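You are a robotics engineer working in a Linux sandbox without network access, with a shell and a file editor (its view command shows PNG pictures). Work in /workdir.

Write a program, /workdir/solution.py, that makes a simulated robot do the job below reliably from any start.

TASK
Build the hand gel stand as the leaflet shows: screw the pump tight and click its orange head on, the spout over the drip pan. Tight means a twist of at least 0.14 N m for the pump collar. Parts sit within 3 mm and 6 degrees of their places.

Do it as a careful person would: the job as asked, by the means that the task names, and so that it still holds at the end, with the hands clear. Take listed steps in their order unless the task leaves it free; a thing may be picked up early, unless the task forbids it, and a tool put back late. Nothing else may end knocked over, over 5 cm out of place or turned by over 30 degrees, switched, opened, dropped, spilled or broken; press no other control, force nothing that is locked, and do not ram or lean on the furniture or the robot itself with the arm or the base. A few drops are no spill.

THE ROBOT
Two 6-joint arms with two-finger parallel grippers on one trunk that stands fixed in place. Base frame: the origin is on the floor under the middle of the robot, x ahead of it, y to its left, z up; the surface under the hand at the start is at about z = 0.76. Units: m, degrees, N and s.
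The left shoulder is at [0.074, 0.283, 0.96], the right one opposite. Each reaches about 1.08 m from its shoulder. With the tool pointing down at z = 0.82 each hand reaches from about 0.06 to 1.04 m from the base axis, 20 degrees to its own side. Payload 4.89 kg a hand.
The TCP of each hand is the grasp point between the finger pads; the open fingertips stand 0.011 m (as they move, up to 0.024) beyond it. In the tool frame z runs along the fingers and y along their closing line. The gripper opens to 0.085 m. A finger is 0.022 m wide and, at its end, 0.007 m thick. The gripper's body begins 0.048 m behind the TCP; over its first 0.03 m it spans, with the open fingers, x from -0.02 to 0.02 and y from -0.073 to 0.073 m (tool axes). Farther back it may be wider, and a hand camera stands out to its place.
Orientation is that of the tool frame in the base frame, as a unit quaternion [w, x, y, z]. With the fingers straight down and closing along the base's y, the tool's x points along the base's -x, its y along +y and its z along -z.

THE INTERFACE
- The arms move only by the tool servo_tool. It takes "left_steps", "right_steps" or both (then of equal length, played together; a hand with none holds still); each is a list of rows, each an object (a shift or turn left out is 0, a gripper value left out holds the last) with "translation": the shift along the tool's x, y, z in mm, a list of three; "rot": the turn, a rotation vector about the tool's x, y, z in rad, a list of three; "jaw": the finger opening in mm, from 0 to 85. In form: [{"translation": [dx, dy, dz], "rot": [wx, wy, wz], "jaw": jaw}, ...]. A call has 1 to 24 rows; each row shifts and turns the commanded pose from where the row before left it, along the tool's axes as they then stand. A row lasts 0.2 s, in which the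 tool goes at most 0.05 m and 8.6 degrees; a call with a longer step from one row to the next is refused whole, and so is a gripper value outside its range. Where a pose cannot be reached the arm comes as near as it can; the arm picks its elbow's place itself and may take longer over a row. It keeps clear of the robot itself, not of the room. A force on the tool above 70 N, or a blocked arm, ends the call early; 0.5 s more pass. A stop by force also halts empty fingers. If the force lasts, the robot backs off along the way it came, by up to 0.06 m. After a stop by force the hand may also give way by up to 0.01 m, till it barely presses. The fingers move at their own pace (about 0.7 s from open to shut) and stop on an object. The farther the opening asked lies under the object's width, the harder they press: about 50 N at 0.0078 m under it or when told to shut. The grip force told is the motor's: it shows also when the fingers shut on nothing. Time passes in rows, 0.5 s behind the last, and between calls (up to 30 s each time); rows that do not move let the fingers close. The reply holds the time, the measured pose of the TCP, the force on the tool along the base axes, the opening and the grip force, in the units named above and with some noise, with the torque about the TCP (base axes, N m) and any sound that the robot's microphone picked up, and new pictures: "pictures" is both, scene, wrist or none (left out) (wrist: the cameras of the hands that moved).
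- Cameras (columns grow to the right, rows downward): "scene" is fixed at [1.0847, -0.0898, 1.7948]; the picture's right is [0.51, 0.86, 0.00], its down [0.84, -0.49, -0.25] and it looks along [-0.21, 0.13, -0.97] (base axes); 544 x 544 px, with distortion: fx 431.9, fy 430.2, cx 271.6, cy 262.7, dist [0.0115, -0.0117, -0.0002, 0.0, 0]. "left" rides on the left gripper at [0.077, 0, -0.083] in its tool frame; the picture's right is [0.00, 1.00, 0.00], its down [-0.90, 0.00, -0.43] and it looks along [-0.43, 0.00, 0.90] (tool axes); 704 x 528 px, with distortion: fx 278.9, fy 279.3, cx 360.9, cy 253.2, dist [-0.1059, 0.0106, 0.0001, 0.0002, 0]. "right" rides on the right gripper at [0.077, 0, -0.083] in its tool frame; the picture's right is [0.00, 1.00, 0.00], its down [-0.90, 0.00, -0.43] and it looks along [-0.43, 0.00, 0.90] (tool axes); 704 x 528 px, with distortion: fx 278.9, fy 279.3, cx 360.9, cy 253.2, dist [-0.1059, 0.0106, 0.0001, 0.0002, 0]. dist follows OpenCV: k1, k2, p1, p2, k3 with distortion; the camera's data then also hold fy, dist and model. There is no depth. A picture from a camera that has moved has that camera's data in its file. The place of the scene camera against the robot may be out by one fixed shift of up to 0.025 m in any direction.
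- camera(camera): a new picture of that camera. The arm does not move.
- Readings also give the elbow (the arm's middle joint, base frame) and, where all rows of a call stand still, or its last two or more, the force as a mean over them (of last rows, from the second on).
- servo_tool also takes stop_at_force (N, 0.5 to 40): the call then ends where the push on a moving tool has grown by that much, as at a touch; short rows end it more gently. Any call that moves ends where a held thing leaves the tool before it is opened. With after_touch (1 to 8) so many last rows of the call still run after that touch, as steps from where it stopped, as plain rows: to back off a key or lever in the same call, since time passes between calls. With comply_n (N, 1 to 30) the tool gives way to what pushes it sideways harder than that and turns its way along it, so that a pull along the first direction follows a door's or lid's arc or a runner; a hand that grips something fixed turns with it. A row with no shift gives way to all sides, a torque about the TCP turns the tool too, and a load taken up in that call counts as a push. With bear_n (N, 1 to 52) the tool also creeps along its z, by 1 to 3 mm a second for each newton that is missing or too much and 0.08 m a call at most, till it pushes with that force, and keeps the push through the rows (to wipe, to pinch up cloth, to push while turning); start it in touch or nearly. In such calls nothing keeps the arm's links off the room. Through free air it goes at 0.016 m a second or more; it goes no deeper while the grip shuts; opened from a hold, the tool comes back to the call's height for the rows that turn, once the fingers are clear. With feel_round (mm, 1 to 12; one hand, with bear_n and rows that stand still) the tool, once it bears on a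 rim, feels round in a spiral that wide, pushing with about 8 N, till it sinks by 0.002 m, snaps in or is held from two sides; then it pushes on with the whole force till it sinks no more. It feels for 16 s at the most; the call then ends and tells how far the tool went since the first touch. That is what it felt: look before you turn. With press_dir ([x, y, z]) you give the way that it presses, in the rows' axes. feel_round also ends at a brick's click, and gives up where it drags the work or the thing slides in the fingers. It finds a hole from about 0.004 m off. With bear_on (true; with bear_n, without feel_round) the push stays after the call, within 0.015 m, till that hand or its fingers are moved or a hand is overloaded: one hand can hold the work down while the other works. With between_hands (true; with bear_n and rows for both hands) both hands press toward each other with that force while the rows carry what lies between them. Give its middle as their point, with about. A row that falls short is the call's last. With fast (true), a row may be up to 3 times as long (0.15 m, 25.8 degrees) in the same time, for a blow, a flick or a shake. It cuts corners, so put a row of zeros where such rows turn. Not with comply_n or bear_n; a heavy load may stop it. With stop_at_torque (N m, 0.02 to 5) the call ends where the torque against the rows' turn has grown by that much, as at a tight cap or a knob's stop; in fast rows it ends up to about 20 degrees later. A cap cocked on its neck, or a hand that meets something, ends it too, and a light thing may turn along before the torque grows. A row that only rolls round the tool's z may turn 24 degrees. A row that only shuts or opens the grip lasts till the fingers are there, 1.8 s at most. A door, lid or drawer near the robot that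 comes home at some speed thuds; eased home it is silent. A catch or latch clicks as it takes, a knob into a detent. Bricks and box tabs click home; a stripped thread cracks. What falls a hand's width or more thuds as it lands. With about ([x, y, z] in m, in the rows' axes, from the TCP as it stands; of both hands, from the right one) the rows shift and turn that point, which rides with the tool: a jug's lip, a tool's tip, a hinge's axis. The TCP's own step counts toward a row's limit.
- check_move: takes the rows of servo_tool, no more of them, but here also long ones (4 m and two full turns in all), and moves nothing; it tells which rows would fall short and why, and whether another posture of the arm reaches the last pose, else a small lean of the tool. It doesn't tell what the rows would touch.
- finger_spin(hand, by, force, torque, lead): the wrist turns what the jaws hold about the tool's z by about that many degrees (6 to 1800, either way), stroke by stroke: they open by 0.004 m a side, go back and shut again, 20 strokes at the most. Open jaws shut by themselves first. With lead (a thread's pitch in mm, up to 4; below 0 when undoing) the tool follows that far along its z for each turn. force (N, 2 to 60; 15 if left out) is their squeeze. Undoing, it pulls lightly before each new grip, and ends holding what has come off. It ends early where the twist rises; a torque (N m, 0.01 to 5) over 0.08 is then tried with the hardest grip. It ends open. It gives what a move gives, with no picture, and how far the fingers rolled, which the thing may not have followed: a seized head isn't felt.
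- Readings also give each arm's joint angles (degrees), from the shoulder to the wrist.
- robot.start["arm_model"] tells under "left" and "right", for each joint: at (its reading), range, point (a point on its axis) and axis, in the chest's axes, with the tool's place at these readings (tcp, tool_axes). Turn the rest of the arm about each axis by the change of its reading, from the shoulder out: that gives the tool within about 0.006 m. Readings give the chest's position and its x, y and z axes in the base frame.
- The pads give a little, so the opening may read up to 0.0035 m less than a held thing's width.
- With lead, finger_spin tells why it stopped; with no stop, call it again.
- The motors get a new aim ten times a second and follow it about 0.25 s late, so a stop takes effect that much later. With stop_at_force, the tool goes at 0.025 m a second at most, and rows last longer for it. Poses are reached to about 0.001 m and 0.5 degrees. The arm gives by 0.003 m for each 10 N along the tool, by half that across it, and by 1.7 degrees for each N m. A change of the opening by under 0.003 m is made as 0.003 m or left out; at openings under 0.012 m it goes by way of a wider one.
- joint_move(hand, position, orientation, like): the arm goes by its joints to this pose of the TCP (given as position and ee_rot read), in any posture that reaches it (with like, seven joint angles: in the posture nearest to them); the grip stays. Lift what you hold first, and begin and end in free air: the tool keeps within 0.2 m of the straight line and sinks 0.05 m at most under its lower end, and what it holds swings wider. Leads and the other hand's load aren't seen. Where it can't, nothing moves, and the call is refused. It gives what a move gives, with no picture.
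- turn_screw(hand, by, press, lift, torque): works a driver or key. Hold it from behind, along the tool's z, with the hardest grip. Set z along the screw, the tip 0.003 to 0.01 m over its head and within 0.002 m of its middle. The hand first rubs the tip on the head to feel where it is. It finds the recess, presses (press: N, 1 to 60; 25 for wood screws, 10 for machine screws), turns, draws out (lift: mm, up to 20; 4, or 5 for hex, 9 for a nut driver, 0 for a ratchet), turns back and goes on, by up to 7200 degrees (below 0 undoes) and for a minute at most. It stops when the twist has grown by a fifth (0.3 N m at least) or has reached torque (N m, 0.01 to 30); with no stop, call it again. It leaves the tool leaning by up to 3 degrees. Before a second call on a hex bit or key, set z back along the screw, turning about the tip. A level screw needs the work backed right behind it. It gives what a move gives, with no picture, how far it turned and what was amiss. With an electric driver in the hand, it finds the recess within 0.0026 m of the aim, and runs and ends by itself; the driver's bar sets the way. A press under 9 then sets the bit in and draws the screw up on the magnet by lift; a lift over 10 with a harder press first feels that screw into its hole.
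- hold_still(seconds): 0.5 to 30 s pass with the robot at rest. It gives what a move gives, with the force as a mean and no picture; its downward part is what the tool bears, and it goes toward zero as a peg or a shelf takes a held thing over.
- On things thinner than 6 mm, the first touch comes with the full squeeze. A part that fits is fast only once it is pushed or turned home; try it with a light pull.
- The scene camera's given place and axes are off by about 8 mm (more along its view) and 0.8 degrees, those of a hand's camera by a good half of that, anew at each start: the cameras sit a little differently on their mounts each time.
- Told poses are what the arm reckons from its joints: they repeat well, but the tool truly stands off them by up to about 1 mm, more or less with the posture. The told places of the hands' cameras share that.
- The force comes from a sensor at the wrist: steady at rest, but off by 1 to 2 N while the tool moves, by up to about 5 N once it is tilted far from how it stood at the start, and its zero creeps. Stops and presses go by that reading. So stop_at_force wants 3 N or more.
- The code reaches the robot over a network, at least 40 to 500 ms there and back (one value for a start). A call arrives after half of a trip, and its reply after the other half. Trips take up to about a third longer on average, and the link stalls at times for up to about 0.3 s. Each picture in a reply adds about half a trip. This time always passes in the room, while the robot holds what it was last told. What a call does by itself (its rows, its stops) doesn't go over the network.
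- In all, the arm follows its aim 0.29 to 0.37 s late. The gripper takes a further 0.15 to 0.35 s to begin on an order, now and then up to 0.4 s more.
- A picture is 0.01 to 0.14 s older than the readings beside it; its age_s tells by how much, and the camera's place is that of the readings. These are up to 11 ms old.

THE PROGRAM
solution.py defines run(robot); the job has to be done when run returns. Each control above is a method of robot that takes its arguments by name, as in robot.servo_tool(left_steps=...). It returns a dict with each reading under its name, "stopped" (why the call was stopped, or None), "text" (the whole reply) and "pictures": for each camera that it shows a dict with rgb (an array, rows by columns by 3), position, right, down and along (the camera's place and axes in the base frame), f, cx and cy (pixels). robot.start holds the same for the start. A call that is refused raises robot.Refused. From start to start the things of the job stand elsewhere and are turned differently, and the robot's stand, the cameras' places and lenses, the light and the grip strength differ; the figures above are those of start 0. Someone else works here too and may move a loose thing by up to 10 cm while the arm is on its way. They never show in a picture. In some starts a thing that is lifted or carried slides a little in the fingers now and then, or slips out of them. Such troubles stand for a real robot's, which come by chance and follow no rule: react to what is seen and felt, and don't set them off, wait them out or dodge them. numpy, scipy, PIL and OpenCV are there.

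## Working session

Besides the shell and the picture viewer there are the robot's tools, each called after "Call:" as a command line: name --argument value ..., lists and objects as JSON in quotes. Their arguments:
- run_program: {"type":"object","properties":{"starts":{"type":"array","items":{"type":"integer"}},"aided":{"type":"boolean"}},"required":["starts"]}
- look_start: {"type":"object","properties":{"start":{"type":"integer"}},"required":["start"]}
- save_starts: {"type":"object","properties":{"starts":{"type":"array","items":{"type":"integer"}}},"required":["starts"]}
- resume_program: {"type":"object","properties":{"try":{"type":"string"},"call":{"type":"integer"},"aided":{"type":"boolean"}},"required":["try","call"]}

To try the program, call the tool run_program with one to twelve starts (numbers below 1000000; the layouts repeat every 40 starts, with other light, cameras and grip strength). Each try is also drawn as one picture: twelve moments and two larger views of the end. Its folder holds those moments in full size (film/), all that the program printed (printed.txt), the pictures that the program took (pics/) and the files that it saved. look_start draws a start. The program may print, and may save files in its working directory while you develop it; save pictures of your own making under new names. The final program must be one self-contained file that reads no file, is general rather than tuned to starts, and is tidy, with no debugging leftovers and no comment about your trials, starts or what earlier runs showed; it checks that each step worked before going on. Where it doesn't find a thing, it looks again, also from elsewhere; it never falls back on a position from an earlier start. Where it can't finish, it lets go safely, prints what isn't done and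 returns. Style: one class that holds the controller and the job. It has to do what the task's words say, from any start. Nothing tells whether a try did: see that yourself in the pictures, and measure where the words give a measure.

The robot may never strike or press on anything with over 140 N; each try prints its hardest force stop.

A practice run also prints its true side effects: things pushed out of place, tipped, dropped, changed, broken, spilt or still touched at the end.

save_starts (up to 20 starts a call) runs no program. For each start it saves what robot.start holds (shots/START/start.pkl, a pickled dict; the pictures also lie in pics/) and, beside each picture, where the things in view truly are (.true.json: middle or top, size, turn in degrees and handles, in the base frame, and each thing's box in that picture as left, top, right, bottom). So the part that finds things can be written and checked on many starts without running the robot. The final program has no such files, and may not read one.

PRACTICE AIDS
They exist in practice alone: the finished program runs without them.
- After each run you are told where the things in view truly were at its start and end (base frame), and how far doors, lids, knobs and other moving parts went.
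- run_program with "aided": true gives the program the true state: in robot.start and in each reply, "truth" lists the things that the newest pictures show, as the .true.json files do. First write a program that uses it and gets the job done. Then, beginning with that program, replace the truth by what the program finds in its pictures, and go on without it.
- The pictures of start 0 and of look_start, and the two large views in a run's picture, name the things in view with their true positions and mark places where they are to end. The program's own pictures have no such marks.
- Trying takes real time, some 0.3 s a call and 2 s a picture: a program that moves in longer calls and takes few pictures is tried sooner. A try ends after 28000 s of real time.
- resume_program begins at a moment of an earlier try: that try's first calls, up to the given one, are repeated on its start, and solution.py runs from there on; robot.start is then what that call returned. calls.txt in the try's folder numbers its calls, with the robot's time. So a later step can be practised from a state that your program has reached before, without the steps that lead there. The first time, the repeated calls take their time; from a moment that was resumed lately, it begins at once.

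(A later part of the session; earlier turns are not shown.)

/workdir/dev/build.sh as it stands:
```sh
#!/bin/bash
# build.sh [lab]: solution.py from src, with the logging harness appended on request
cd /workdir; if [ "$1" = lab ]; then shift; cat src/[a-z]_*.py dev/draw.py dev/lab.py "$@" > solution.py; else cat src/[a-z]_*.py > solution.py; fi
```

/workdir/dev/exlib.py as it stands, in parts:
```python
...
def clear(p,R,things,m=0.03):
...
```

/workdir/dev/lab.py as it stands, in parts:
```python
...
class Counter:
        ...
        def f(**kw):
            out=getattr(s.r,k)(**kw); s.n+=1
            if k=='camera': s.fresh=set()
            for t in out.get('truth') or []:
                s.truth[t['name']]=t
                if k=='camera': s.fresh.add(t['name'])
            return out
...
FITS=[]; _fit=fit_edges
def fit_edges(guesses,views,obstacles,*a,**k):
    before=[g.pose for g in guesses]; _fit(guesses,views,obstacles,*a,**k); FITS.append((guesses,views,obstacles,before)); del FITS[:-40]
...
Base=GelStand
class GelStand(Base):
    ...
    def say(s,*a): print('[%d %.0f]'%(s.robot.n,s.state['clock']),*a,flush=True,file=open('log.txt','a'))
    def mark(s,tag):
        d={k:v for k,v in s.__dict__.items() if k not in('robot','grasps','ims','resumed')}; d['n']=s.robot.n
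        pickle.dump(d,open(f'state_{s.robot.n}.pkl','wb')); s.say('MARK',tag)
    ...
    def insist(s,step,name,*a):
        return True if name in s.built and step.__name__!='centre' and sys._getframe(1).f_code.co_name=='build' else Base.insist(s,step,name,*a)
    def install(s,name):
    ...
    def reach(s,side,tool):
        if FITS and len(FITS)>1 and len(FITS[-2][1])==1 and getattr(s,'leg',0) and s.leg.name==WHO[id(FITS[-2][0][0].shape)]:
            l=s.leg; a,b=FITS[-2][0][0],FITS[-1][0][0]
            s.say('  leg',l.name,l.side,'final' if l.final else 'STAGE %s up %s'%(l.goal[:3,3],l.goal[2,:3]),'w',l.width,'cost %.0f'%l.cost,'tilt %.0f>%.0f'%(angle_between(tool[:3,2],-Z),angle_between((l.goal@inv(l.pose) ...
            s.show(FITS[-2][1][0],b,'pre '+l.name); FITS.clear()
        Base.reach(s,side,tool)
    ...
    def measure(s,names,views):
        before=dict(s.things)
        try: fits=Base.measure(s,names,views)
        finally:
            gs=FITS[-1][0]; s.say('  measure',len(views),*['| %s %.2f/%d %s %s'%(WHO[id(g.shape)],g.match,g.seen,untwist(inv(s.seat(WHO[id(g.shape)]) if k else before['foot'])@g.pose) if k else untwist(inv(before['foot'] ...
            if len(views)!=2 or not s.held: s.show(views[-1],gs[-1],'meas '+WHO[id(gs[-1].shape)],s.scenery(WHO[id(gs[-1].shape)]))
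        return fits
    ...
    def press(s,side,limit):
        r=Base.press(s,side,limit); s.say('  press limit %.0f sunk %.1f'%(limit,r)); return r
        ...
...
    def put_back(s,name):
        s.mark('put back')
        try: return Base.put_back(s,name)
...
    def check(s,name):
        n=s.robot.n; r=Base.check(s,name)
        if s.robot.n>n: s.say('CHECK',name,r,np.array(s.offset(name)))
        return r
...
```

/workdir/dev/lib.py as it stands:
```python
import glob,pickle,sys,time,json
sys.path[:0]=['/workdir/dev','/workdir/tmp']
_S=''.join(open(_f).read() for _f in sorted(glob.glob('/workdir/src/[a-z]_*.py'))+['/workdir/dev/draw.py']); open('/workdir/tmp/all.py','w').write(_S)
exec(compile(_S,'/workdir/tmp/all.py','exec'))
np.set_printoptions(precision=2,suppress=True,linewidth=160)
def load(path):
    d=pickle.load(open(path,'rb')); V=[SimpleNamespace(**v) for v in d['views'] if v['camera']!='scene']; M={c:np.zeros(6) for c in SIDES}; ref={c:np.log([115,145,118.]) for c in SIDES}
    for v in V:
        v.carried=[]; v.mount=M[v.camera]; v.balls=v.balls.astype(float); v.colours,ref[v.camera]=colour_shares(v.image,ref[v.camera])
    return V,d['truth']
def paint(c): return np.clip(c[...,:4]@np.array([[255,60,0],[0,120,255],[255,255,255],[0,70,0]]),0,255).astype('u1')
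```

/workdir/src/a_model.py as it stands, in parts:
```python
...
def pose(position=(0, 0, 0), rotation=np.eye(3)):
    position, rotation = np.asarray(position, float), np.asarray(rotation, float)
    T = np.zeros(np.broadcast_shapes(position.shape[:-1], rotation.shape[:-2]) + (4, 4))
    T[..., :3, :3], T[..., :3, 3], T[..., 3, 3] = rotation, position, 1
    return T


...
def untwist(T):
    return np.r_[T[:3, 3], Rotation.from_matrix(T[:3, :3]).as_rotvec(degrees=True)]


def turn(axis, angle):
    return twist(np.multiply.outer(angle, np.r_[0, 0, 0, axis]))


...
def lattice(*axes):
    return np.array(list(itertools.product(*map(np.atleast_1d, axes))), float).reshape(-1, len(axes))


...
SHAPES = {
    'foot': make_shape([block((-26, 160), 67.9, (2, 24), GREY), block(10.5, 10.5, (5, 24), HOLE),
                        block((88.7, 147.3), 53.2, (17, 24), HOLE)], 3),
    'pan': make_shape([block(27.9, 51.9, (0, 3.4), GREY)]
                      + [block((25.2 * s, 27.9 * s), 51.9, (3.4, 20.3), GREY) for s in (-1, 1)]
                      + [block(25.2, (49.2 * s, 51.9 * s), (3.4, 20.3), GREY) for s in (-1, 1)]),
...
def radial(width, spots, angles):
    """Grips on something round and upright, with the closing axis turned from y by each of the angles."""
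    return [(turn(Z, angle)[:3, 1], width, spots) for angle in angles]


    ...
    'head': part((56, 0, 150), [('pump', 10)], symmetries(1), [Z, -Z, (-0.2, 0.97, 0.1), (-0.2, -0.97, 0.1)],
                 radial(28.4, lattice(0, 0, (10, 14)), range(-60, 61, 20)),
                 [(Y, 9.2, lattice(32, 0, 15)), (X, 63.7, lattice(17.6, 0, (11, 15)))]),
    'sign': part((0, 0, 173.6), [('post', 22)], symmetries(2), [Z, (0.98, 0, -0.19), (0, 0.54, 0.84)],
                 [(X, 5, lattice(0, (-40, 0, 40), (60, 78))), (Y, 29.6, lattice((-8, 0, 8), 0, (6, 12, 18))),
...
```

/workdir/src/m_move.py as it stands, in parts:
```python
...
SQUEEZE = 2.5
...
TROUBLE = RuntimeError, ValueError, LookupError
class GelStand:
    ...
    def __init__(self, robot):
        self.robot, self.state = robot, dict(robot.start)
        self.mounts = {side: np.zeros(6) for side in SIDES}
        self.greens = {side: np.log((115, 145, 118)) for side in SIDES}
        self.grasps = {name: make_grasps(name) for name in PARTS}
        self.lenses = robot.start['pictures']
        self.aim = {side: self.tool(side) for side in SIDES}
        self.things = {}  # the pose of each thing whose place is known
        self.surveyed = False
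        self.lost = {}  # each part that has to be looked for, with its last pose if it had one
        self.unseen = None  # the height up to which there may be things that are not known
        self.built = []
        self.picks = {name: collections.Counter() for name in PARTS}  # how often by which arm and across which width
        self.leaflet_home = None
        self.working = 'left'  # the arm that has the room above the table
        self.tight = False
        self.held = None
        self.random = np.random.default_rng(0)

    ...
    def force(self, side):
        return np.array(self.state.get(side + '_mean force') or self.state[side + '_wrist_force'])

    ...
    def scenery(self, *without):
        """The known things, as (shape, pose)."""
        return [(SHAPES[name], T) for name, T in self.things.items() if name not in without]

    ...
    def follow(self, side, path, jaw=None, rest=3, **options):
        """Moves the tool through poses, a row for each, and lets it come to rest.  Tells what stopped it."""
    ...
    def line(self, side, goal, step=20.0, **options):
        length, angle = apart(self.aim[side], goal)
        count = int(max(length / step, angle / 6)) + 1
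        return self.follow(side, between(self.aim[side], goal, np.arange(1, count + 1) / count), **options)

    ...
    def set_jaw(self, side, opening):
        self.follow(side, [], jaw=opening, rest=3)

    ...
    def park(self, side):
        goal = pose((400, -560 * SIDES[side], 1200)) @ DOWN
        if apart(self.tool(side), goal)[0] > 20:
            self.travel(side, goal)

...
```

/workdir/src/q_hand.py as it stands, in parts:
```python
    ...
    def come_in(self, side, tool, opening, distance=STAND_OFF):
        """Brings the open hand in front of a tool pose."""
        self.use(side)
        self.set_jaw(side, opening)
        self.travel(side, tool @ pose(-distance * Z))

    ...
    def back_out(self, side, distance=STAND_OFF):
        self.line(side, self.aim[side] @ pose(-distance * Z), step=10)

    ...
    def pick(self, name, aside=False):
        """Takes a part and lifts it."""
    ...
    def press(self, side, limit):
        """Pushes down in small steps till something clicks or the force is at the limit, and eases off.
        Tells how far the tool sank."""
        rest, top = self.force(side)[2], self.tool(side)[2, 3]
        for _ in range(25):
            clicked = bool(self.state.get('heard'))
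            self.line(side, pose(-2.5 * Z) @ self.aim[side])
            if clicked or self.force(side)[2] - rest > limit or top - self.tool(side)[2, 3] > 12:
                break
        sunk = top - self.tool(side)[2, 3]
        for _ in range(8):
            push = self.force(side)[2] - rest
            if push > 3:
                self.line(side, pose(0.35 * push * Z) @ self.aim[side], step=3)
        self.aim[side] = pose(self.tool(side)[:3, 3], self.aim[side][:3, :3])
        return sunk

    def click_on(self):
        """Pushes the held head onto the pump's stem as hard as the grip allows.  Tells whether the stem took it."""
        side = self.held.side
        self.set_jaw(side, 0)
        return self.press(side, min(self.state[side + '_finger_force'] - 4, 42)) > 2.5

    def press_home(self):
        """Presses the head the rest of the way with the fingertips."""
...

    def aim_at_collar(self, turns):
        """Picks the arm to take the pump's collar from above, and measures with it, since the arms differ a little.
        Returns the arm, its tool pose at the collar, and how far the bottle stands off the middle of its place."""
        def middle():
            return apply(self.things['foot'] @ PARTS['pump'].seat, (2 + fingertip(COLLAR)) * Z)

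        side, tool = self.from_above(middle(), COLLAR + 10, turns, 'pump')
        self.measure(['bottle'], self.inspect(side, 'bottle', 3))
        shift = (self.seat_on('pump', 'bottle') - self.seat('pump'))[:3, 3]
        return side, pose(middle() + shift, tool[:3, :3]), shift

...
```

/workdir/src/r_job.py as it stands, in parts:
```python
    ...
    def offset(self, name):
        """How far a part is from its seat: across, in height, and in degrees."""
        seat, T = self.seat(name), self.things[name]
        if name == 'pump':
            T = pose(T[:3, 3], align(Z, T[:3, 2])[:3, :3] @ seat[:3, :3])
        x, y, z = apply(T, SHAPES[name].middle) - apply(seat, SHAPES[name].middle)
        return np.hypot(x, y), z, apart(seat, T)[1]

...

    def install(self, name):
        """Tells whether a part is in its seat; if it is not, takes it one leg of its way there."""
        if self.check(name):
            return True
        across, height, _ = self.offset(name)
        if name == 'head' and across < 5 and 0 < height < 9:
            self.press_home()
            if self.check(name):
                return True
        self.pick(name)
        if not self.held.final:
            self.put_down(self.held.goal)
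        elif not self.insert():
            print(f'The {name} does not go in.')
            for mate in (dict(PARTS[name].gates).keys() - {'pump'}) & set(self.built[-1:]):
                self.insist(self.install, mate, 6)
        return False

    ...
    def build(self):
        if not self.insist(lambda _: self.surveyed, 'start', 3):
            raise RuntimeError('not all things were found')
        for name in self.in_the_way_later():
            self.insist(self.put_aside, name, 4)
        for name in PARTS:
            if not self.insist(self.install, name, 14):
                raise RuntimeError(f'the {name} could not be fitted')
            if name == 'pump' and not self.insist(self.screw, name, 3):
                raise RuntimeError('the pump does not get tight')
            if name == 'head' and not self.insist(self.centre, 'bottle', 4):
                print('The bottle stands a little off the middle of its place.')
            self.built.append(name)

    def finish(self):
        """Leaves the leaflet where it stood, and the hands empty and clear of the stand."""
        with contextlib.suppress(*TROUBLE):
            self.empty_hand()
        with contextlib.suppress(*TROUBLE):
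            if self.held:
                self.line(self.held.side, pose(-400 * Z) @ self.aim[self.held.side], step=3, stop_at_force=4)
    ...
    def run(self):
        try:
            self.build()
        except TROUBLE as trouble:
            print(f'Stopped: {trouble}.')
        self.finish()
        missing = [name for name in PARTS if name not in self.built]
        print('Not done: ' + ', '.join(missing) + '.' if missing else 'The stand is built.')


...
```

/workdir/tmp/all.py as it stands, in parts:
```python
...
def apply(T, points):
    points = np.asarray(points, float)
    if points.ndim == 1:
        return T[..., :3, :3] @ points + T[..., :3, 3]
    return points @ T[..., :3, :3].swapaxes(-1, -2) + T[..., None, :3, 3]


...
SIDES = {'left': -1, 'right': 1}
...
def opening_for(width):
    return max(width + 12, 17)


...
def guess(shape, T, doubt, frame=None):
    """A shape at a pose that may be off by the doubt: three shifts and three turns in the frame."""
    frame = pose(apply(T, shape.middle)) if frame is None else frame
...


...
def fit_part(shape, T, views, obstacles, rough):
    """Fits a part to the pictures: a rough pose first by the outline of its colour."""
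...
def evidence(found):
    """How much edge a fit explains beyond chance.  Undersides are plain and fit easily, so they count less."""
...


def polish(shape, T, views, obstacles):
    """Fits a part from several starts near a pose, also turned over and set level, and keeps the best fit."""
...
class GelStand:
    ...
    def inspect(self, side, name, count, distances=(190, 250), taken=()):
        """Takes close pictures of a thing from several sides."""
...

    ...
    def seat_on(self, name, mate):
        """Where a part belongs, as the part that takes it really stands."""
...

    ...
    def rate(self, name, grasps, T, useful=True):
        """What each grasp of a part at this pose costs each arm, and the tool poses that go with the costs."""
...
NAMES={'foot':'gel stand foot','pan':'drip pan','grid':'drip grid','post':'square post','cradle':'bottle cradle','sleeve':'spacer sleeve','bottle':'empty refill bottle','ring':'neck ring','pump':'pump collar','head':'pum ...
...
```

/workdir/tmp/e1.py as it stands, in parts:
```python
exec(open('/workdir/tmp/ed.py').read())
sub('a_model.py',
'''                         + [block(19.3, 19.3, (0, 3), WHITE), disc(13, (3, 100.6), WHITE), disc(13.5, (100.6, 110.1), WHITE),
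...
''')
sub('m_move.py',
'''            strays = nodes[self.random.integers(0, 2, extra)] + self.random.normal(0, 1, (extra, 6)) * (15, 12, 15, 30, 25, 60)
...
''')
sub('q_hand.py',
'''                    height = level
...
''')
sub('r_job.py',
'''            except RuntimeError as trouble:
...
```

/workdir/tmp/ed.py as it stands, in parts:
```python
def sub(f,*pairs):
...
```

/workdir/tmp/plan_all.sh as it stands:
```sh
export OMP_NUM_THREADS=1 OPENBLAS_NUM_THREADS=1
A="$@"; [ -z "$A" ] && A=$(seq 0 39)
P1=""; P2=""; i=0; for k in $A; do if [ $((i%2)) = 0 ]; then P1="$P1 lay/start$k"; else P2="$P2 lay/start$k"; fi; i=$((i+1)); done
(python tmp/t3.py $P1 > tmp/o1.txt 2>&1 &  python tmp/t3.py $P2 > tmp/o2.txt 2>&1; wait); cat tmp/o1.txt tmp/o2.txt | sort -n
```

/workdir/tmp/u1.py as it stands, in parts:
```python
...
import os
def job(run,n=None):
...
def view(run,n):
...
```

```bash
cd /workdir && cat > tmp/e2.py <<'EOF'
exec(open('/workdir/tmp/ed.py').read())
sub('a_model.py',
'''                 radial(28.4, lattice(0, 0, (10, 14)), range(-60, 61, 20)),
                 [(Y, 9.2, lattice(32, 0, 15)), (X, 63.7, lattice(17.6, 0, (11, 15)))]),
''','''                 radial(28.4, lattice(0, 0, (10, 14)), (-20, 0, 20)),  # at wider angles a pad pushes the spout aside
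                 radial(28.4, lattice(0, 0, (10, 14)), (-40, 40))
                 + [(Y, 9.2, lattice(32, 0, 15)), (X, 63.7, lattice(17.6, 0, (11, 15)))]),
''')
sub('m_move.py',
'''        self.tight = False
''','''        self.tight = False
        self.clicked = False
''')
sub('q_hand.py',
'''        """Pushes down in small steps till something clicks or the force is at the limit, and eases off.
        Tells how far the tool sank."""
        rest, top = self.force(side)[2], self.tool(side)[2, 3]
        for _ in range(25):
            clicked = bool(self.state.get('heard'))
            self.line(side, pose(-2.5 * Z) @ self.aim[side])
            if clicked or self.force(side)[2] - rest > limit or top - self.tool(side)[2, 3] > 12:
                break
''','''        """Pushes the head down in small steps till it has clicked or the force is at the limit, and eases off.
        Tells how far the tool sank."""
        rest, top = self.force(side)[2], self.tool(side)[2, 3]
        for _ in range(25):
            done = self.clicked
            self.line(side, pose(-2.5 * Z) @ self.aim[side])
            self.clicked = done or 'snap' in str(self.state.get('heard'))
            if done or self.force(side)[2] - rest > limit or top - self.tool(side)[2, 3] > 12:
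                break
''',
'''        return self.press(side, min(self.state[side + '_finger_force'] - 4, 42)) > 2.5
''','''        return self.press(side, min(self.state[side + '_finger_force'] - 4, 42)) > 2.5 or self.clicked
''',
'''    def aim_at_collar(self, turns):
''','''    def aim_spout(self, name):
        """Tells whether the clicked head's spout points at the drip pan; if it does not, turns it there."""
        seat = self.things[name] = self.seat_on(name, 'pump')
        views = self.inspect(self.working, name, 3)
        self.measure([], views)
        fits = [guess(SHAPES[name], T, (2, 2, 1, 1, 1, 6), T) for T in seat @ turn(Z, np.arange(-36, 37, 12.0))]
        for fit in fits:
            fit_edges([fit], views, self.scenery(name), (5, 3, 2, 2))
        found = max(fits, key=evidence)
        if found.match < 0.55:
            raise RuntimeError('the head does not show on the pump')
        self.things[name], yaw = found.pose, untwist(inv(self.seat(name)) @ found.pose)[5]
        if abs(yaw) > 3:
            self.turn_head(-yaw)
        return abs(yaw) <= 3

    def turn_head(self, angle):
        grasps, T = self.grasps['head'][self.grasps['head']['firm']], self.things['head']
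        rated = self.rate('head', grasps, T)
        arm, k = np.unravel_index((rated.cost + grasps['strain']).argmin(), rated.cost.shape)
        if np.isinf(rated.cost[arm, k]):
            raise RuntimeError('there is no room for a hand at the head')
        side, tool, width = list(SIDES)[arm], rated.tool[arm, k], grasps['width'][k]
        self.come_in(side, tool, opening_for(width))
        self.reach(side, tool)
        self.set_jaw(side, width - SQUEEZE)
        self.follow(side, T @ turn(Z, np.linspace(0, angle, 12)) @ inv(T) @ tool, stop_at_torque=0.1)
        self.set_jaw(side, opening_for(width))
        self.back_out(side)

    def aim_at_collar(self, turns):
''')
sub('r_job.py',
'''    def install(self, name):
        """Tells whether a part is in its seat; if it is not, takes it one leg of its way there."""
        if self.check(name):
            return True
        across, height, _ = self.offset(name)
        if name == 'head' and across < 5 and 0 < height < 9:
            self.press_home()
            if self.check(name):
                return True
        self.pick(name)
''','''    def check_head(self):
        """Tells whether the head has clicked on, and presses it home if it only rests on the stem.
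        A head that is on must never be lifted: the bottle would come with it."""
        if not self.clicked:
            self.check('head')
            across, height, _ = self.offset('head')
            if across < 6 and -5 < height < 12:
                self.press_home()
                if not self.clicked:
                    self.check('head')
                    across, height, _ = self.offset('head')
                    self.clicked = across < 5 and -5 < height < 2.5
        return self.clicked

    def install(self, name):
        """Tells whether a part is in its seat; if it is not, takes it one leg of its way there."""
        if self.check_head() if name == 'head' else self.check(name):
            return True
        self.pick(name)
''',
'''            if name == 'pump' and not self.insist(self.screw, name, 3):
                raise RuntimeError('the pump does not get tight')
            if name == 'head' and not self.insist(self.centre, 'bottle', 4):
                print('The bottle stands a little off the middle of its place.')
            self.built.append(name)
''','''            self.built.append(name)
            if name == 'pump' and not self.insist(self.screw, name, 3):
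                raise RuntimeError('the pump does not get tight')
            if name == 'head' and not self.insist(self.aim_spout, name, 4):
                print('Not done: the spout is not seen to point straight at the drip pan.')
            if name == 'head' and not self.insist(self.centre, 'bottle', 4):
                print('Not done: the bottle stands a little off the middle of its place.')
''',
'''        print('Not done: ' + ', '.join(missing) + '.' if missing else 'The stand is built.')''',
'''        print('Not fitted: ' + ', '.join(missing) + '.' if missing else 'All parts of the stand are fitted.')''')
sub('dev/lab.py',
'''step.__name__!='centre' and''','''step.__name__ in('install',) and''',
'''    def put_back(s,name):''','''    def aim_spout(s,name):
        s.mark('spout'); FITS.clear()
        try: r=Base.aim_spout(s,name); return r
        except TROUBLE as e: s.say('TROUBLE',e,[f.name for f in traceback.extract_tb(e.__traceback__)][1:]); raise
        finally: s.say('  spout',*['| %.2f/%d %s'%(f[0][0].match,f[0][0].seen,untwist(inv(s.seat(name))@f[0][0].pose)[[2,5]]) for f in FITS[1:]],s.robot.truth.get(NAMES['head'],{}).get('yaw'),s.robot.truth.get(NAMES['pump'],{}).get('yaw'),s.robot.truth.get(NAMES['bottle'],{}).get('yaw'))
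    def turn_head(s,angle):
        s.say('  TURN HEAD %.1f'%angle); Base.turn_head(s,angle)
    def put_back(s,name):''')
EOF
python tmp/e2.py
cat > tmp/x1.py <<'EOF'

Lab=GelStand
class GelStand(Lab):
    def run(s):
        s.clicked=True; s.built.append('head')
        def tr(): return [s.robot.truth.get(NAMES[n],{}).get('yaw') for n in ('head','pump','bottle','foot')]
        s.aim_spout('head'); print('before',tr())
        for a in (10,-20):
            s.turn_head(a); print('turned',a,s.state['stopped']); s.inspect(s.working,'head',2); print(tr())
        for _ in range(3):
            r=s.aim_spout('head'); print('aim',r,tr())
            if r: break
        s.park('left'); s.park('right')
EOF
echo /workdir/runs/044_start22/state_604.pkl > dev/resume.txt; dev/build.sh lab tmp/x1.py; sed -n 600,608p runs/044_start22/calls.txt
```

```text
600 1446.0 s servo_tool
601 1447.7 s servo_tool
602 1449.2 s servo_tool
603 1451.0 s servo_tool
604 1453.3 s servo_tool
605 1455.5 s servo_tool
606 1455.5 s camera
607 1460.0 s servo_tool
608 1460.1 s camera
```

Call:
resume_program --try "044_start22" --call 604 --aided true

```text
start 22: the program crashed; ended at 1567 s after 52 calls; force stops 0; side effects: none; picture: runs/046_start22/film.png
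truly, at the start (base frame, m): drip pan middle [0.569, 0.21, 0.781], turned -176.0 degrees; drip grid middle [0.744, 0.275, 0.785], turned -12.0 degrees; square post middle [0.805, 0.13, 0.866], turned -90.0 degrees; bottle cradle middle [0.594, 0.126, 0.786], turned -99.0 degrees; spacer sleeve middle [0.912, 0.281, 0.774], turned -87.0 degrees; empty refill bottle middle [0.912, -0.221, 0.788], turned 126.0 degrees; neck ring middle [0.666, -0.282, 0.781], turned 150.0 degrees; hand gel sign middle [0.805, -0.285, 0.816], turned -90.0 degrees; pump collar middle [0.731, 0.118, 0.788], turned 161.0 degrees; pump head middle [0.521, -0.131, 0.769], turned -35.0 degrees; wet wipe pack middle [0.692, 0.565, 0.876], turned -87.0 degrees; wet wipe pack middle [0.602, 0.509, 0.836], turned -7.0 degrees; wet wipe pack middle [0.708, 0.462, 0.785], turned -4.0 degrees; gel stand foot middle [0.693, -0.02, 0.783], turned -90.0 degrees; green parts board middle [0.71, -0.02, 0.808], turned -90.0 degrees; wet wipe pack middle [0.813, 0.618, 0.834], turned -178.0 degrees
truly, at the end (base frame, m): drip pan middle [0.642, -0.02, 0.798], turned -90.0 degrees; drip grid middle [0.641, -0.021, 0.806], turned -90.0 degrees; square post middle [0.76, -0.02, 0.871], turned -180.0 degrees; bottle cradle middle [0.725, -0.02, 0.81], turned -89.0 degrees; spacer sleeve middle [0.76, -0.02, 0.853], turned -90.0 degrees; empty refill bottle middle [0.704, -0.021, 0.85], turned 92.0 degrees; neck ring middle [0.728, -0.021, 0.891], turned -89.0 degrees; hand gel sign middle [0.805, -0.285, 0.816], turned -90.0 degrees; pump collar middle [0.704, -0.021, 0.871], turned -108.0 degrees; pump head middle [0.686, -0.022, 0.931], turned -87.0 degrees; gel stand foot middle [0.693, -0.02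, 0.783], turned -90.0 degrees; green parts board middle [0.71, -0.02, 0.808], turned -90.0 degrees; gel stand leaflet middle [1.015, 0.039, 0.893], turned -87.0 degrees; travel wipe sachet middle [0.453, 0.538, 0.815], turned -78.0 degrees; wet wipe pack middle [0.602, 0.509, 0.836], turned -7.0 degrees; wet wipe pack middle [0.434, 0.488, 0.785], turned -40.0 degrees
truly, parts that move: kitchen scale tare button slides from 0 (shut) to 2 (open) mm: -0 at the start, -0 to -0 on the way, -0 at the end
before [-91.0, -111.0, 89.0, -90.0]
turned 10 None
[-87.0, -107.0, 92.0, -90.0]
turned -20 None
[-94.0, -114.0, 85.0, -90.0]
aim False [-87.0, -108.0, 92.0, -90.0]
Traceback (most recent call last):
  File "solution.py", line 1900, in run
    GelStand(robot).run()
    ~~~~~~~~~~~~~~~~~~~^^
  File "solution.py", line 2092, in run
    r=s.aim_spout('head'); print('aim',r,tr())
  File "solution.py", line 2064, in aim_spout
    try: r=Base.aim_spout(s,name); return r
           ~~~~~~~~~~~~~~^^^^^^^^
  File "solution.py", line 1688, in aim_spout
    raise RuntimeError('the head does not show on the pump')
RuntimeError: the head does not show on the pump
```

```bash
cd /workdir; cut -c1-260 runs/046_start22/log.txt; grep -n "turn_head" runs/046_start22/moves.txt | cut -c1-170
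```

```text
[604 1453] MARK spout
[610 1467]   measure 3 | foot 0.82/681 [ 0.1 -0.5 -0. ] err[-0.1  0.   0.4]
[610 1467]   spout | 0.52/622 [ -0.2 -35.7] | 0.55/626 [ -0.2 -23.3] | 0.53/633 [ -0.2 -11.7] | 0.79/639 [-0.2 -0.6] | 0.56/647 [-0.2 13.3] | 0.56/650 [-0.2 24.5] | 0.53/665 [-0.2 36.5] -91.0 -111.0 89.0
[610 1467]   TURN HEAD 10.0
[623 1496]   TURN HEAD -20.0
[635 1521] MARK spout
[641 1533]   measure 3 | foot 0.82/685 [-0.2 -0.2 -0. ] err[0.1 0.2 0.4]
[641 1533]   TURN HEAD 22.3
[650 1555]   spout | 0.57/626 [  0.1 -34.5] | 0.61/624 [  0.1 -22.3] | 0.53/634 [-0.2 -8.4] | 0.53/636 [-0.3  1.9] | 0.56/651 [ 0.1 15.6] | 0.57/657 [ 0.2 27.7] | 0.53/668 [ 0.1 39.3] -87.0 -108.0 92.0
[650 1555] MARK spout
[656 1567]   measure 3 | foot 0.81/679 [-0.1  0.1  0. ] err[0.2 0.1 0.4]
[656 1567] TROUBLE the head does not show on the pump ['aim_spout']
[656 1567]   spout | 0.43/628 [ -0.3 -38.1] | 0.46/626 [ -0.3 -26.6] | 0.42/633 [ -0.6 -14.1] | 0.51/639 [-0.4 -1.7] | 0.42/651 [-1.3  9.9] | 0.41/654 [-0.6 21.3] | 0.40/663 [-0.5 34.7] -87.0 -108.0 92.0
9:616 1483.1 r 3 set_jaw turn_head [699.2 -20.8 948.9] gap 28.8/17 F [-0.2  0.2  0.9] M -0.06 -0.02 0.03  
10:617 1485.2 r 15 turn_head turn_head [699.5 -21.3 949. ] gap 28.8/17 F [-0.2  0.1  0.2] M -0.01 -0.01 0.01 stopped in row 7 (right hand): the torque grew by the amount 
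11:618 1486.9 r 3 set_jaw turn_head [699.5 -21.3 949. ] gap 40.4/0 F [-0.4  0.   0.4] M -0.02 -0.05 0.01  
19:628 1508.3 r 3 set_jaw turn_head [699.9 -20.7 949.5] gap 28.8/16 F [ 0.2 -0.1  0.4] M -0.02 0.06 0.03  
20:629 1510.2 r 15 turn_head turn_head [700.2 -20.2 949.7] gap 28.8/16 F [0.2 0.5 0.8] M -0.02 0.11 0.04 stopped in row 7 (right hand): the torque grew by the amount aske
21:630 1511.9 r 3 set_jaw turn_head [700.3 -20.2 949.7] gap 40.4/0 F [-0.   0.1  0.7] M -0.01 0.07 0.04  
33:647 1548.6 r 3 set_jaw turn_head [704.4 -16.9 951.3] gap 28.8/18 F [-0.5  0.2  1.2] M -0.02 -0.02 0.03  
34:648 1550.7 r 15 turn_head turn_head [704.1 -17.3 951.7] gap 28.8/18 F [-0.4 -0.3  1.2] M -0.02 -0.09 0.02 stopped in row 6 (right hand): the torque grew by the amount 
35:649 1552.3 r 3 set_jaw turn_head [704.  -17.3 951.7] gap 40.4/0 F [-0.8  0.1  1. ] M -0.01 -0.11 0.04  
```

```bash
cd /workdir && cat > tmp/x1.py <<'EOF'

Lab=GelStand
class GelStand(Lab):
    def twist_head(s,angle,limit):
        grasps, T = s.grasps['head'][s.grasps['head']['firm']], s.things['head']
        rated = s.rate('head', grasps, T)
        arm, k = np.unravel_index((rated.cost + grasps['strain']).argmin(), rated.cost.shape)
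        side, tool, width = list(SIDES)[arm], rated.tool[arm, k], grasps['width'][k]
        s.come_in(side, tool, opening_for(width)); s.reach(side, tool); s.set_jaw(side, width - SQUEEZE-1)
        z=s.state[side+'_ft_torque'][2]; out=[]
        for p in T @ turn(Z, np.linspace(0, angle, 16)) @ inv(T) @ tool:
            s.follow(side,[p]); out.append(round(s.state[side+'_ft_torque'][2]-z,2))
            if abs(out[-1])>limit: break
        print(angle,out)
        s.set_jaw(side, opening_for(width)); s.back_out(side)
    def run(s):
        s.clicked=True; s.built.append('head')
        def tr(): return [s.robot.truth.get(NAMES[n],{}).get('yaw') for n in ('head','pump','bottle','foot')]
        s.inspect(s.working,'head',2); print(tr())
        for a,l in ((-15,.3),(15,.3)):
            s.twist_head(a,l); s.inspect(s.working,'head',3); print(tr())
EOF
dev/build.sh lab tmp/x1.py
cat > tmp/h4.py <<'EOF'
exec(open('/workdir/tmp/u1.py').read())
run='runs/046_start22'; J=job(run,604)
ns=sorted(int(f[:-4]) for f in os.listdir(run+'/views')); print(ns)
for a,b in ((605,610),(619,623),(631,635),(636,641),(651,656)):
    V=[view(run,n) for n in ns if a<=n<=b]; seat=J.seat('head'); ob=J.scenery('head'); sh=SHAPES['head']
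    print(a,'true',V[-1].truth[NAMES['head']]['yaw']+90)
    for label in ('plain','wide','colour'):
        out=[]
        for T in seat@turn(Z,np.arange(-16,17,8.)):
            g=guess(sh,T,(3,3,1,1,1,6),T)
            if label=='colour': fit_edges([g],V,ob,(10,6,4),by_colour=True); g=guess(sh,g.pose,(2,2,1,1,1,4),g.pose)
            fit_edges([g],V,ob,(12,8,5,3,2,2) if label=='wide' else (5,3,2,2) if label=='plain' else (3,2,2)); out.append('%.2f %5.1f'%(g.match,untwist(inv(seat)@g.pose)[5]))
        print('  ',label,' | '.join(out))
    g=polish(sh,seat,V,ob); print('   polish %.2f'%g.match,untwist(inv(seat)@g.pose))
EOF
python tmp/h4.py
```

```text
[606, 608, 610, 621, 623, 633, 635, 637, 639, 641, 652, 654, 656]
605 true -1.0
   plain 0.52 -12.5 | 0.57  -4.4 | 0.57   2.1 | 0.57  10.5 | 0.55  17.6
   wide 0.53 -12.9 | 0.76  -0.6 | 0.76  -0.6 | 0.57  10.4 | 0.56  17.3
   colour 0.50 -14.2 | 0.77  -0.5 | 0.77  -0.5 | 0.76  -0.5 | 0.53  11.8
   polish 0.77 [-0.67 -1.58 -0.4   0.81 -0.03 -0.54]
619 true 3.0
   plain 0.55 -16.0 | 0.53  -7.4 | 0.76   3.0 | 0.53   7.0 | 0.54  17.1
   wide 0.55 -15.7 | 0.54  -6.9 | 0.77   3.1 | 0.77   3.0 | 0.54  16.5
   colour 0.77   3.1 | 0.77   3.1 | 0.77   3.1 | 0.77   3.1 | 0.77   3.1
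   polish 0.77 [-0.24  0.03 -0.38  0.28 -0.51  3.09]
631 true -4.0
   plain 0.33 -15.3 | 0.43  -7.7 | 0.33   0.7 | 0.33   7.3 | 0.35  16.0
   wide 0.78  -4.4 | 0.78  -4.4 | 0.59   0.1 | 0.55  12.9 | 0.54  19.0
   colour 0.78  -4.3 | 0.78  -4.3 | 0.78  -4.3 | 0.78  -4.3 | 0.55  22.4
   polish 0.78 [-0.12 -3.22 -0.16  1.05 -0.76 -4.27]
636 true -4.0
   plain 0.40 -12.5 | 0.43  -6.6 | 0.36   0.7 | 0.37   9.2 | 0.36  17.2
   wide 0.58  -6.7 | 0.78  -4.2 | 0.52   1.7 | 0.56  12.3 | 0.54  18.2
   colour 0.76  -4.1 | 0.76  -4.1 | 0.76  -4.1 | 0.54  10.2 | 0.52  13.9
   polish 0.77 [-0.16 -3.07 -0.08  1.12  0.03 -4.13]
651 true 3.0
   plain 0.54 -16.2 | 0.53  -8.3 | 0.54  -0.7 | 0.56   6.4 | 0.54  15.4
   wide 0.56 -14.5 | 0.53  -8.5 | 0.74   2.7 | 0.75   2.7 | 0.55  14.5
   colour 0.53 -17.1 | 0.51 -11.3 | 0.75   2.7 | 0.75   2.7 | 0.75   2.7
   polish 0.75 [ 0.29  0.76 -0.4   0.33  0.16  2.69]
```

Call:
resume_program --try "044_start22" --call 604 --aided true

```text
start 22: the program ran to its end; ended at 1571 s after 64 calls; force stops 0; side effects: none; picture: runs/047_start22/film.png
truly, at the start (base frame, m): drip pan middle [0.569, 0.21, 0.781], turned -176.0 degrees; drip grid middle [0.744, 0.275, 0.785], turned -12.0 degrees; square post middle [0.805, 0.13, 0.866], turned -90.0 degrees; bottle cradle middle [0.594, 0.126, 0.786], turned -99.0 degrees; spacer sleeve middle [0.912, 0.281, 0.774], turned -87.0 degrees; empty refill bottle middle [0.912, -0.221, 0.788], turned 126.0 degrees; neck ring middle [0.666, -0.282, 0.781], turned 150.0 degrees; hand gel sign middle [0.805, -0.285, 0.816], turned -90.0 degrees; pump collar middle [0.731, 0.118, 0.788], turned 161.0 degrees; pump head middle [0.521, -0.131, 0.769], turned -35.0 degrees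; wet wipe pack middle [0.692, 0.565, 0.876], turned -87.0 degrees; wet wipe pack middle [0.602, 0.509, 0.836], turned -7.0 degrees; wet wipe pack middle [0.708, 0.462, 0.785], turned -4.0 degrees; gel stand foot middle [0.693, -0.02, 0.783], turned -90.0 degrees; green parts board middle [0.71, -0.02, 0.808], turned -90.0 degrees; wet wipe pack middle [0.813, 0.618, 0.834], turned -178.0 degrees
truly, at the end (base frame, m): drip pan middle [0.642, -0.02, 0.798], turned -90.0 degrees; drip grid middle [0.641, -0.021, 0.806], turned -90.0 degrees; square post middle [0.76, -0.02, 0.871], turned -179.0 degrees; bottle cradle middle [0.726, -0.022, 0.81], turned -88.0 degrees; spacer sleeve middle [0.76, -0.021, 0.853], turned -89.0 degrees; empty refill bottle middle [0.704, -0.022, 0.85], turned 93.0 degrees; neck ring middle [0.727, -0.021, 0.891], turned -89.0 degrees; hand gel sign middle [0.805, -0.285, 0.816], turned -90.0 degrees; pump collar middle [0.704, -0.022, 0.871], turned -106.0 degrees; pump head middle [0.686, -0.022, 0.931], turned -90.0 degrees; gel stand foot middle [0.693, -0.02, 0.783], turned -90.0 degrees; green parts board middle [0.71, -0.02, 0.808], turned -90.0 degrees; gel stand leaflet middle [1.015, 0.039, 0.893], turned -87.0 degrees; travel wipe sachet middle [0.453, 0.538, 0.815], turned -78.0 degrees; wet wipe pack middle [0.602, 0.509, 0.836], turned -7.0 degrees; wet wipe pack middle [0.434, 0.488, 0.785], turned -40.0 degrees
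[-91.0, -111.0, 89.0, -90.0]
-15 [-0.01, -0.02, -0.02, 0.02, 0.06, 0.08, 0.09, 0.09, 0.08, 0.06, 0.08, 0.11, 0.1, 0.1, 0.1, 0.09]
[-103.0, -114.0, 86.0, -90.0]
15 [0.01, -0.01, 0.0, 0.0, 0.0, -0.03, -0.03, -0.07, -0.07, -0.09, -0.12, -0.12, -0.1, -0.1, -0.11, -0.12]
[-90.0, -106.0, 93.0, -90.0]
```

```bash
cd /workdir && cat > tmp/e3.py <<'EOF'
exec(open('/workdir/tmp/ed.py').read())
sub('q_hand.py',
'''        fits = [guess(SHAPES[name], T, (2, 2, 1, 1, 1, 6), T) for T in seat @ turn(Z, np.arange(-36, 37, 12.0))]
        for fit in fits:
            fit_edges([fit], views, self.scenery(name), (5, 3, 2, 2))
        found = max(fits, key=evidence)
        if found.match < 0.55:
''','''        found = max((fit_part(SHAPES[name], T, views, self.scenery(name), rough)
                     for T in seat @ turn(Z, np.arange(-40, 41, 8.0)) for rough in (False, True)), key=evidence)
        if found.match < 0.6:
''',
'''    def turn_head(self, angle):
        grasps''','''    def turn_head(self, angle):
        """The bottle turns along to the end of its play before the head gives, so the hand goes too far and back."""
        grasps''',
'''        self.follow(side, T @ turn(Z, np.linspace(0, angle, 12)) @ inv(T) @ tool, stop_at_torque=0.1)
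''','''        far = angle + 5 * np.sign(angle)
        if not self.follow(side, T @ turn(Z, np.linspace(0, far, 20)) @ inv(T) @ tool, stop_at_torque=0.18):
            self.line(side, T @ turn(Z, angle) @ inv(T) @ tool)
''')
sub('dev/lab.py',
'''        finally: s.say('  spout',*['| %.2f/%d %s'%(f[0][0].match,f[0][0].seen,untwist(inv(s.seat(name))@f[0][0].pose)[[2,5]]) for f in FITS[1:]],''',
'''        finally: s.say('  spout',*['| %.2f/%d %s'%(f[0][0].match,f[0][0].seen,untwist(inv(s.seat(name))@f[0][0].pose)) for f in sorted(FITS[1:],key=lambda f:-evidence(f[0][0]))[:2]],''')
EOF
python tmp/e3.py
cat > tmp/x1.py <<'EOF'

Lab=GelStand
class GelStand(Lab):
    def run(s):
        s.clicked=True; s.built.append('head')
        def tr(): return [s.robot.truth.get(NAMES[n],{}).get('yaw') for n in ('head','pump','bottle','foot')]
        s.aim_spout('head'); print('before',tr())
        for a in (8,-7,25):
            s.turn_head(a); print('turned',a,s.state['stopped'])
            for _ in range(4):
                r=s.aim_spout('head'); print('aim',r,tr())
                if r: break
        print(s.insist(s.centre,'bottle',4))
        s.park('left'); s.park('right')
EOF
dev/build.sh lab tmp/x1.py
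```

```text
(no output)
```

Call:
resume_program --try "044_start22" --call 604 --aided true

```text
start 22: the program ran to its end; ended at 1797 s after 133 calls; force stops 0; side effects: none; picture: runs/048_start22/film.png
truly, at the start (base frame, m): drip pan middle [0.569, 0.21, 0.781], turned -176.0 degrees; drip grid middle [0.744, 0.275, 0.785], turned -12.0 degrees; square post middle [0.805, 0.13, 0.866], turned -90.0 degrees; bottle cradle middle [0.594, 0.126, 0.786], turned -99.0 degrees; spacer sleeve middle [0.912, 0.281, 0.774], turned -87.0 degrees; empty refill bottle middle [0.912, -0.221, 0.788], turned 126.0 degrees; neck ring middle [0.666, -0.282, 0.781], turned 150.0 degrees; hand gel sign middle [0.805, -0.285, 0.816], turned -90.0 degrees; pump collar middle [0.731, 0.118, 0.788], turned 161.0 degrees; pump head middle [0.521, -0.131, 0.769], turned -35.0 degrees; wet wipe pack middle [0.692, 0.565, 0.876], turned -87.0 degrees; wet wipe pack middle [0.602, 0.509, 0.836], turned -7.0 degrees; wet wipe pack middle [0.708, 0.462, 0.785], turned -4.0 degrees; gel stand foot middle [0.693, -0.02, 0.783], turned -90.0 degrees; green parts board middle [0.71, -0.02, 0.808], turned -90.0 degrees; wet wipe pack middle [0.813, 0.618, 0.834], turned -178.0 degrees
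truly, at the end (base frame, m): drip pan middle [0.642, -0.02, 0.798], turned -90.0 degrees; drip grid middle [0.641, -0.021, 0.806], turned -90.0 degrees; square post middle [0.76, -0.02, 0.871], turned 179.0 degrees; bottle cradle middle [0.725, -0.019, 0.81], turned -92.0 degrees; spacer sleeve middle [0.76, -0.02, 0.853], turned -91.0 degrees; empty refill bottle middle [0.704, -0.019, 0.85], turned 89.0 degrees; neck ring middle [0.727, -0.02, 0.891], turned -91.0 degrees; hand gel sign middle [0.805, -0.285, 0.816], turned -90.0 degrees; pump collar middle [0.704, -0.019, 0.871], turned -110.0 degrees; pump head middle [0.686, -0.019, 0.93], turned -90.0 degrees; travel wipe sachet middle [0.403, 0.697, 0.778], turned -114.0 degrees; travel wipe sachet middle [0.383, 0.666, 0.766], turned -126.0 degrees
before [-91.0, -111.0, 89.0, -90.0]
turned 8 None
aim False [-90.0, -110.0, 89.0, -90.0]
aim True [-90.0, -110.0, 89.0, -90.0]
turned -7 None
aim False [-90.0, -110.0, 90.0, -90.0]
aim True [-90.0, -110.0, 90.0, -90.0]
turned 25 None
aim False [-71.0, -111.0, 88.0, -90.0]
aim False [-90.0, -110.0, 89.0, -90.0]
aim True [-90.0, -110.0, 89.0, -90.0]
True
```

```bash
cd /workdir && cut -c1-220 runs/048_start22/log.txt; grep -n "turn_head" runs/048_start22/moves.txt | grep -v set_jaw | cut -c1-170; rm dev/resume.txt; timeout 500 bash tmp/plan_all.sh 22 27 14 39 11 15 5 26 | cut -c1-200
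```

```text
[604 1453] MARK spout
[610 1467]   measure 3 | foot 0.83/680 [ 0.1 -0.5 -0. ] err[-0.1 -0.   0.4]
[610 1467]   spout | 0.81/639 [-0.9 -1.1 -0.2  0.6 -0.1 -0.5] | 0.80/641 [-0.9 -1.  -0.2  0.6 -0.2 -0.5] -91.0 -111.0 89.0
[610 1467]   TURN HEAD 8.0
[620 1497] MARK spout
[626 1509]   measure 3 | foot 0.88/665 [-0.1  0.4  0. ] err[-0.  -0.4  0.3]
[626 1509]   TURN HEAD -7.4
[636 1539]   spout | 0.77/644 [ 0.3  0.7 -0.3  0.3 -0.1  7.4] | 0.77/644 [ 0.3  0.7 -0.3  0.3 -0.1  7.4] -90.0 -110.0 89.0
[636 1539] MARK spout
[642 1551]   measure 3 | foot 0.86/666 [ 0.2  0.  -0. ] err[-0.2 -0.4  0.2]
[642 1551]   spout | 0.80/637 [ 0.2 -1.1 -0.3  0.1  0.6 -0. ] | 0.80/637 [ 0.2 -1.1 -0.3  0.1  0.6 -0. ] -90.0 -110.0 89.0
[642 1551]   TURN HEAD -7.0
[652 1581] MARK spout
[659 1595]   measure 3 | foot 0.80/744 [-0.2 -0.5  0.1] err[ 0.  -0.   0.3]
[659 1595]   TURN HEAD 7.0
[672 1634]   spout | 0.79/642 [ 0.4 -1.7  0.7  0.2  0.8 -7. ] | 0.78/642 [ 0.4 -1.6  0.7  0.2  0.8 -7. ] -90.0 -110.0 90.0
[672 1634] MARK spout
[678 1645]   measure 3 | foot 0.76/875 [-0.1  0.3 -0. ] err[ 0.1 -0.3  0.2]
[678 1645]   spout | 0.80/621 [-0.   0.5  0.3 -0.8  1.1  0. ] | 0.80/621 [-0.   0.5  0.3 -0.8  1.1  0. ] -90.0 -110.0 90.0
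[678 1645]   TURN HEAD 25.0
[689 1680] MARK spout
[697 1696]   measure 3 | foot 0.87/672 [ 0.2 -0.2 -0.1] err[-0.1  0.   0.3]
[697 1696]   TURN HEAD -25.4
[705 1715]   spout | 0.76/639 [-0.1  3.6  0.2 -1.5  1.2 25.4] | 0.76/638 [-0.1  3.6  0.2 -1.5  1.2 25.4] -71.0 -111.0 88.0
[705 1715] MARK spout
[711 1726]   measure 3 | foot 0.79/674 [ 0.4  0.3 -0.1] err[-0.5 -0.1  0.2]
[711 1726]   TURN HEAD -19.6
[721 1756]   spout | 0.77/654 [ 0.1 -0.5  0.1  1.1  1.3 19.6] | 0.77/654 [ 0.1 -0.6  0.1  0.8  1.2 19.5] -90.0 -110.0 89.0
[721 1756] MARK spout
[727 1767]   measure 3 | foot 0.84/658 [-0.3 -0.2  0.2] err[-0.3 -0.1  0.2]
[727 1767]   spout | 0.81/639 [-0.1 -0.5  0.3  0.7  1.7 -0.1] | 0.81/639 [-0.1 -0.5  0.3  0.7  1.7 -0.1] -90.0 -110.0 89.0
[727 1767] MARK centre
[735 1790]   measure 3 | foot 0.85/726 [ 0.2  0.4 -0.1] err[-0.4 -0.4  0.2] | bottle 0.46/1050 [0.1 1.3 0.7 0.4 0.1 0.3] err[-0.7 -2.4 -0.1]
[735 1790]   collar right shift [-0.3 -0.5]
10:617 1491.2 r 23 turn_head turn_head [699.5 -22.3 949.5] gap 28.8/17 F [-0.3 -0.7  2.8] M 0.01 -0.02 -0.05  
11:618 1492.7 r 4 line turn_head [699.5 -21.3 949.1] gap 28.8/16 F [-0.6  0.2  3.4] M -0.01 -0.01 0.03  
23:633 1533.8 r 23 turn_head turn_head [697.9 -22.8 949.3] gap 28.8/16 F [-0.3  1.5  3. ] M -0.02 0.00 0.11  
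24:634 1535.3 r 4 line turn_head [697.7 -23.1 949.1] gap 28.8/17 F [-0.2  0.2  3. ] M -0.08 0.09 0.03  
36:649 1575.3 r 23 turn_head turn_head [702.7 -19.4 949.7] gap 28.8/18 F [-0.2  1.3  3.6] M -0.04 -0.10 0.10  
37:650 1576.8 r 4 line turn_head [702.3 -19.8 949.6] gap 28.8/18 F [-1.2  0.3  2.1] M -0.02 -0.15 0.02  
53:669 1627.9 l 23 turn_head turn_head [698.3 -17.6 950.9] gap 28.8/17 F [1.9 0.  2.5] M -0.14 0.22 -0.11  
54:670 1629.4 l 4 line turn_head [698.6 -16.2 950.7] gap 28.8/17 F [ 1.1 -0.   0.6] M 0.03 0.21 0.01  
67:686 1674.1 r 23 turn_head turn_head [699.7 -26.3 948.4] gap 28.8/18 F [-0.3 -0.1  0.9] M -0.15 -0.08 -0.09  
68:687 1675.6 r 4 line turn_head [699.5 -26.1 948.3] gap 28.8/18 F [-0.2  0.6  0.9] M -0.03 0.03 0.03  
81:703 1711.3 r 23 turn_head turn_head [694.  -31.2 950.4] gap 28.8/17 F [0.4 0.6 1.4] M -0.05 0.08 0.07 stopped in row 7 (right hand): the torque grew by the amount aske
93:718 1750.1 r 23 turn_head turn_head [702.5 -18.7 950.9] gap 28.8/18 F [-0.2  0.9  3.6] M 0.02 -0.15 0.12  
94:719 1751.6 r 4 line turn_head [702.2 -18.8 950.7] gap 28.8/17 F [-1.1  0.1  3.5] M -0.07 -0.04 0.03  
rss 198
rss 214
5: paL11 grL10 poL9 crR12 slL15 boR10 riR15 puR17 scR heR13 prR siR9 9s
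11:[le 135][pu] (heR26) paR14 grR10 poR9 crR13 slR14 boL11 riL15 puR15 scR heR13 prR siL9 19s
14:[le 135][si] (heR28) paR12 grR10 poR9 crR13 slR15 boR11 riL15 puR17 scR heR12 prR siR24>R15 21s
15: paL11 grL10 poL9 crL12 slR14 boR10 riR15 puR20 scR heL14 prR siR10 8s
22: paL12 grL9 poL9 crR12 slL24>L14 boR21>R12 riR15 puL18 scR heR14 prR siR9 21s
26: paR25>L15 grL13 poL9 crR24>L15 slR14 boL11 riL15 puL25>L15 scL heL14 prL siR31>R21 17s
27: paL11 grL10 poL9 crR12 slL15 boR10 riR15 puR25>R14 scL heR13 prL siR11 15s
39:[le -90][si] (heL25) paR12 grR10 poR9 crR23>R13 slR14 boR24>R15 riL15 puR27>R15 scR heL13 prR siL17 25s
```

```bash
cd /workdir; grep -h -B1 "  collar " runs/04[34]_*/log.txt | grep measure | sed 's/.*| bottle//' | awk '{printf "%s ",$1}'; echo; cat > tmp/h5.py <<'EOF'
exec(open('/workdir/tmp/u1.py').read())
run='runs/048_start22'; J=job(run,727)
ns=sorted(int(f[:-4]) for f in os.listdir(run+'/views')); V=[view(run,n) for n in ns if 728<=n<=735]
t=1000*np.array(V[-1].truth[NAMES['bottle']]['centre']); sh=SHAPES['bottle']
print(untwist(inv(J.seat('bottle'))@J.things['bottle']))
for lab,T in (('old',J.things['bottle']),('seat',J.seat('bottle'))):
    g=guess(sh,T,(2,2,1,1,1,2),T); fit_edges([g],V,J.scenery('bottle'),(5,3,2,2)); print(lab,'%.2f'%g.match,untwist(inv(J.seat('bottle'))@g.pose),apply(g.pose,sh.middle)-t)
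    g=guess(sh,T,(2,2,1,1,1,2),T); fit_edges([g],V,J.scenery('bottle'),(8,5,3,2,2)); print(lab,'wide %.2f'%g.match,untwist(inv(J.seat('bottle'))@g.pose),apply(g.pose,sh.middle)-t)
    g=polish(sh,T,V,J.scenery('bottle')); print(lab,'polish %.2f'%g.match,untwist(inv(J.seat('bottle'))@g.pose),apply(g.pose,sh.middle)-t)
EOF
python tmp/h5.py
```

```text
0.84/981 0.86/1045 0.81/978 0.79/1067 0.84/957 0.83/1070 0.82/1049 0.58/958 0.78/903 0.84/890 0.83/1015 0.82/1059 0.81/1025 0.83/1008 0.60/1006 0.82/909 0.80/907 0.83/827 0.81/881 0.79/841 0.81/954 0.80/877 0.82/958 0.83/993 0.83/1123 0.56/1101 0.83/982 0.81/959 0.57/832 0.83/1080 0.85/845 0.81/1015 0.81/909 0.81/1037 0.49/919 0.82/1021 0.83/953 
[ 0.8   1.4   0.44 -0.03 -0.09  0.28]
old 0.49 [ 0.78  1.31  0.63  0.23 -0.12  0.04] [-0.99 -2.23 -0.12]
old wide 0.81 [ 0.51 -0.58  0.36 -0.05 -0.12 -0.64] [-0.71 -0.61 -0.38]
old polish 0.81 [ 0.52 -0.62  0.36 -0.05 -0.13 -0.63] [-0.71 -0.58 -0.39]
seat 0.81 [ 0.49 -0.61  0.33 -0.05 -0.12 -0.63] [-0.69 -0.59 -0.42]
seat wide 0.81 [ 0.49 -0.61  0.33 -0.05 -0.12 -0.63] [-0.69 -0.59 -0.42]
seat polish 0.81 [ 0.52 -0.62  0.36 -0.05 -0.13 -0.62] [-0.71 -0.58 -0.39]
```

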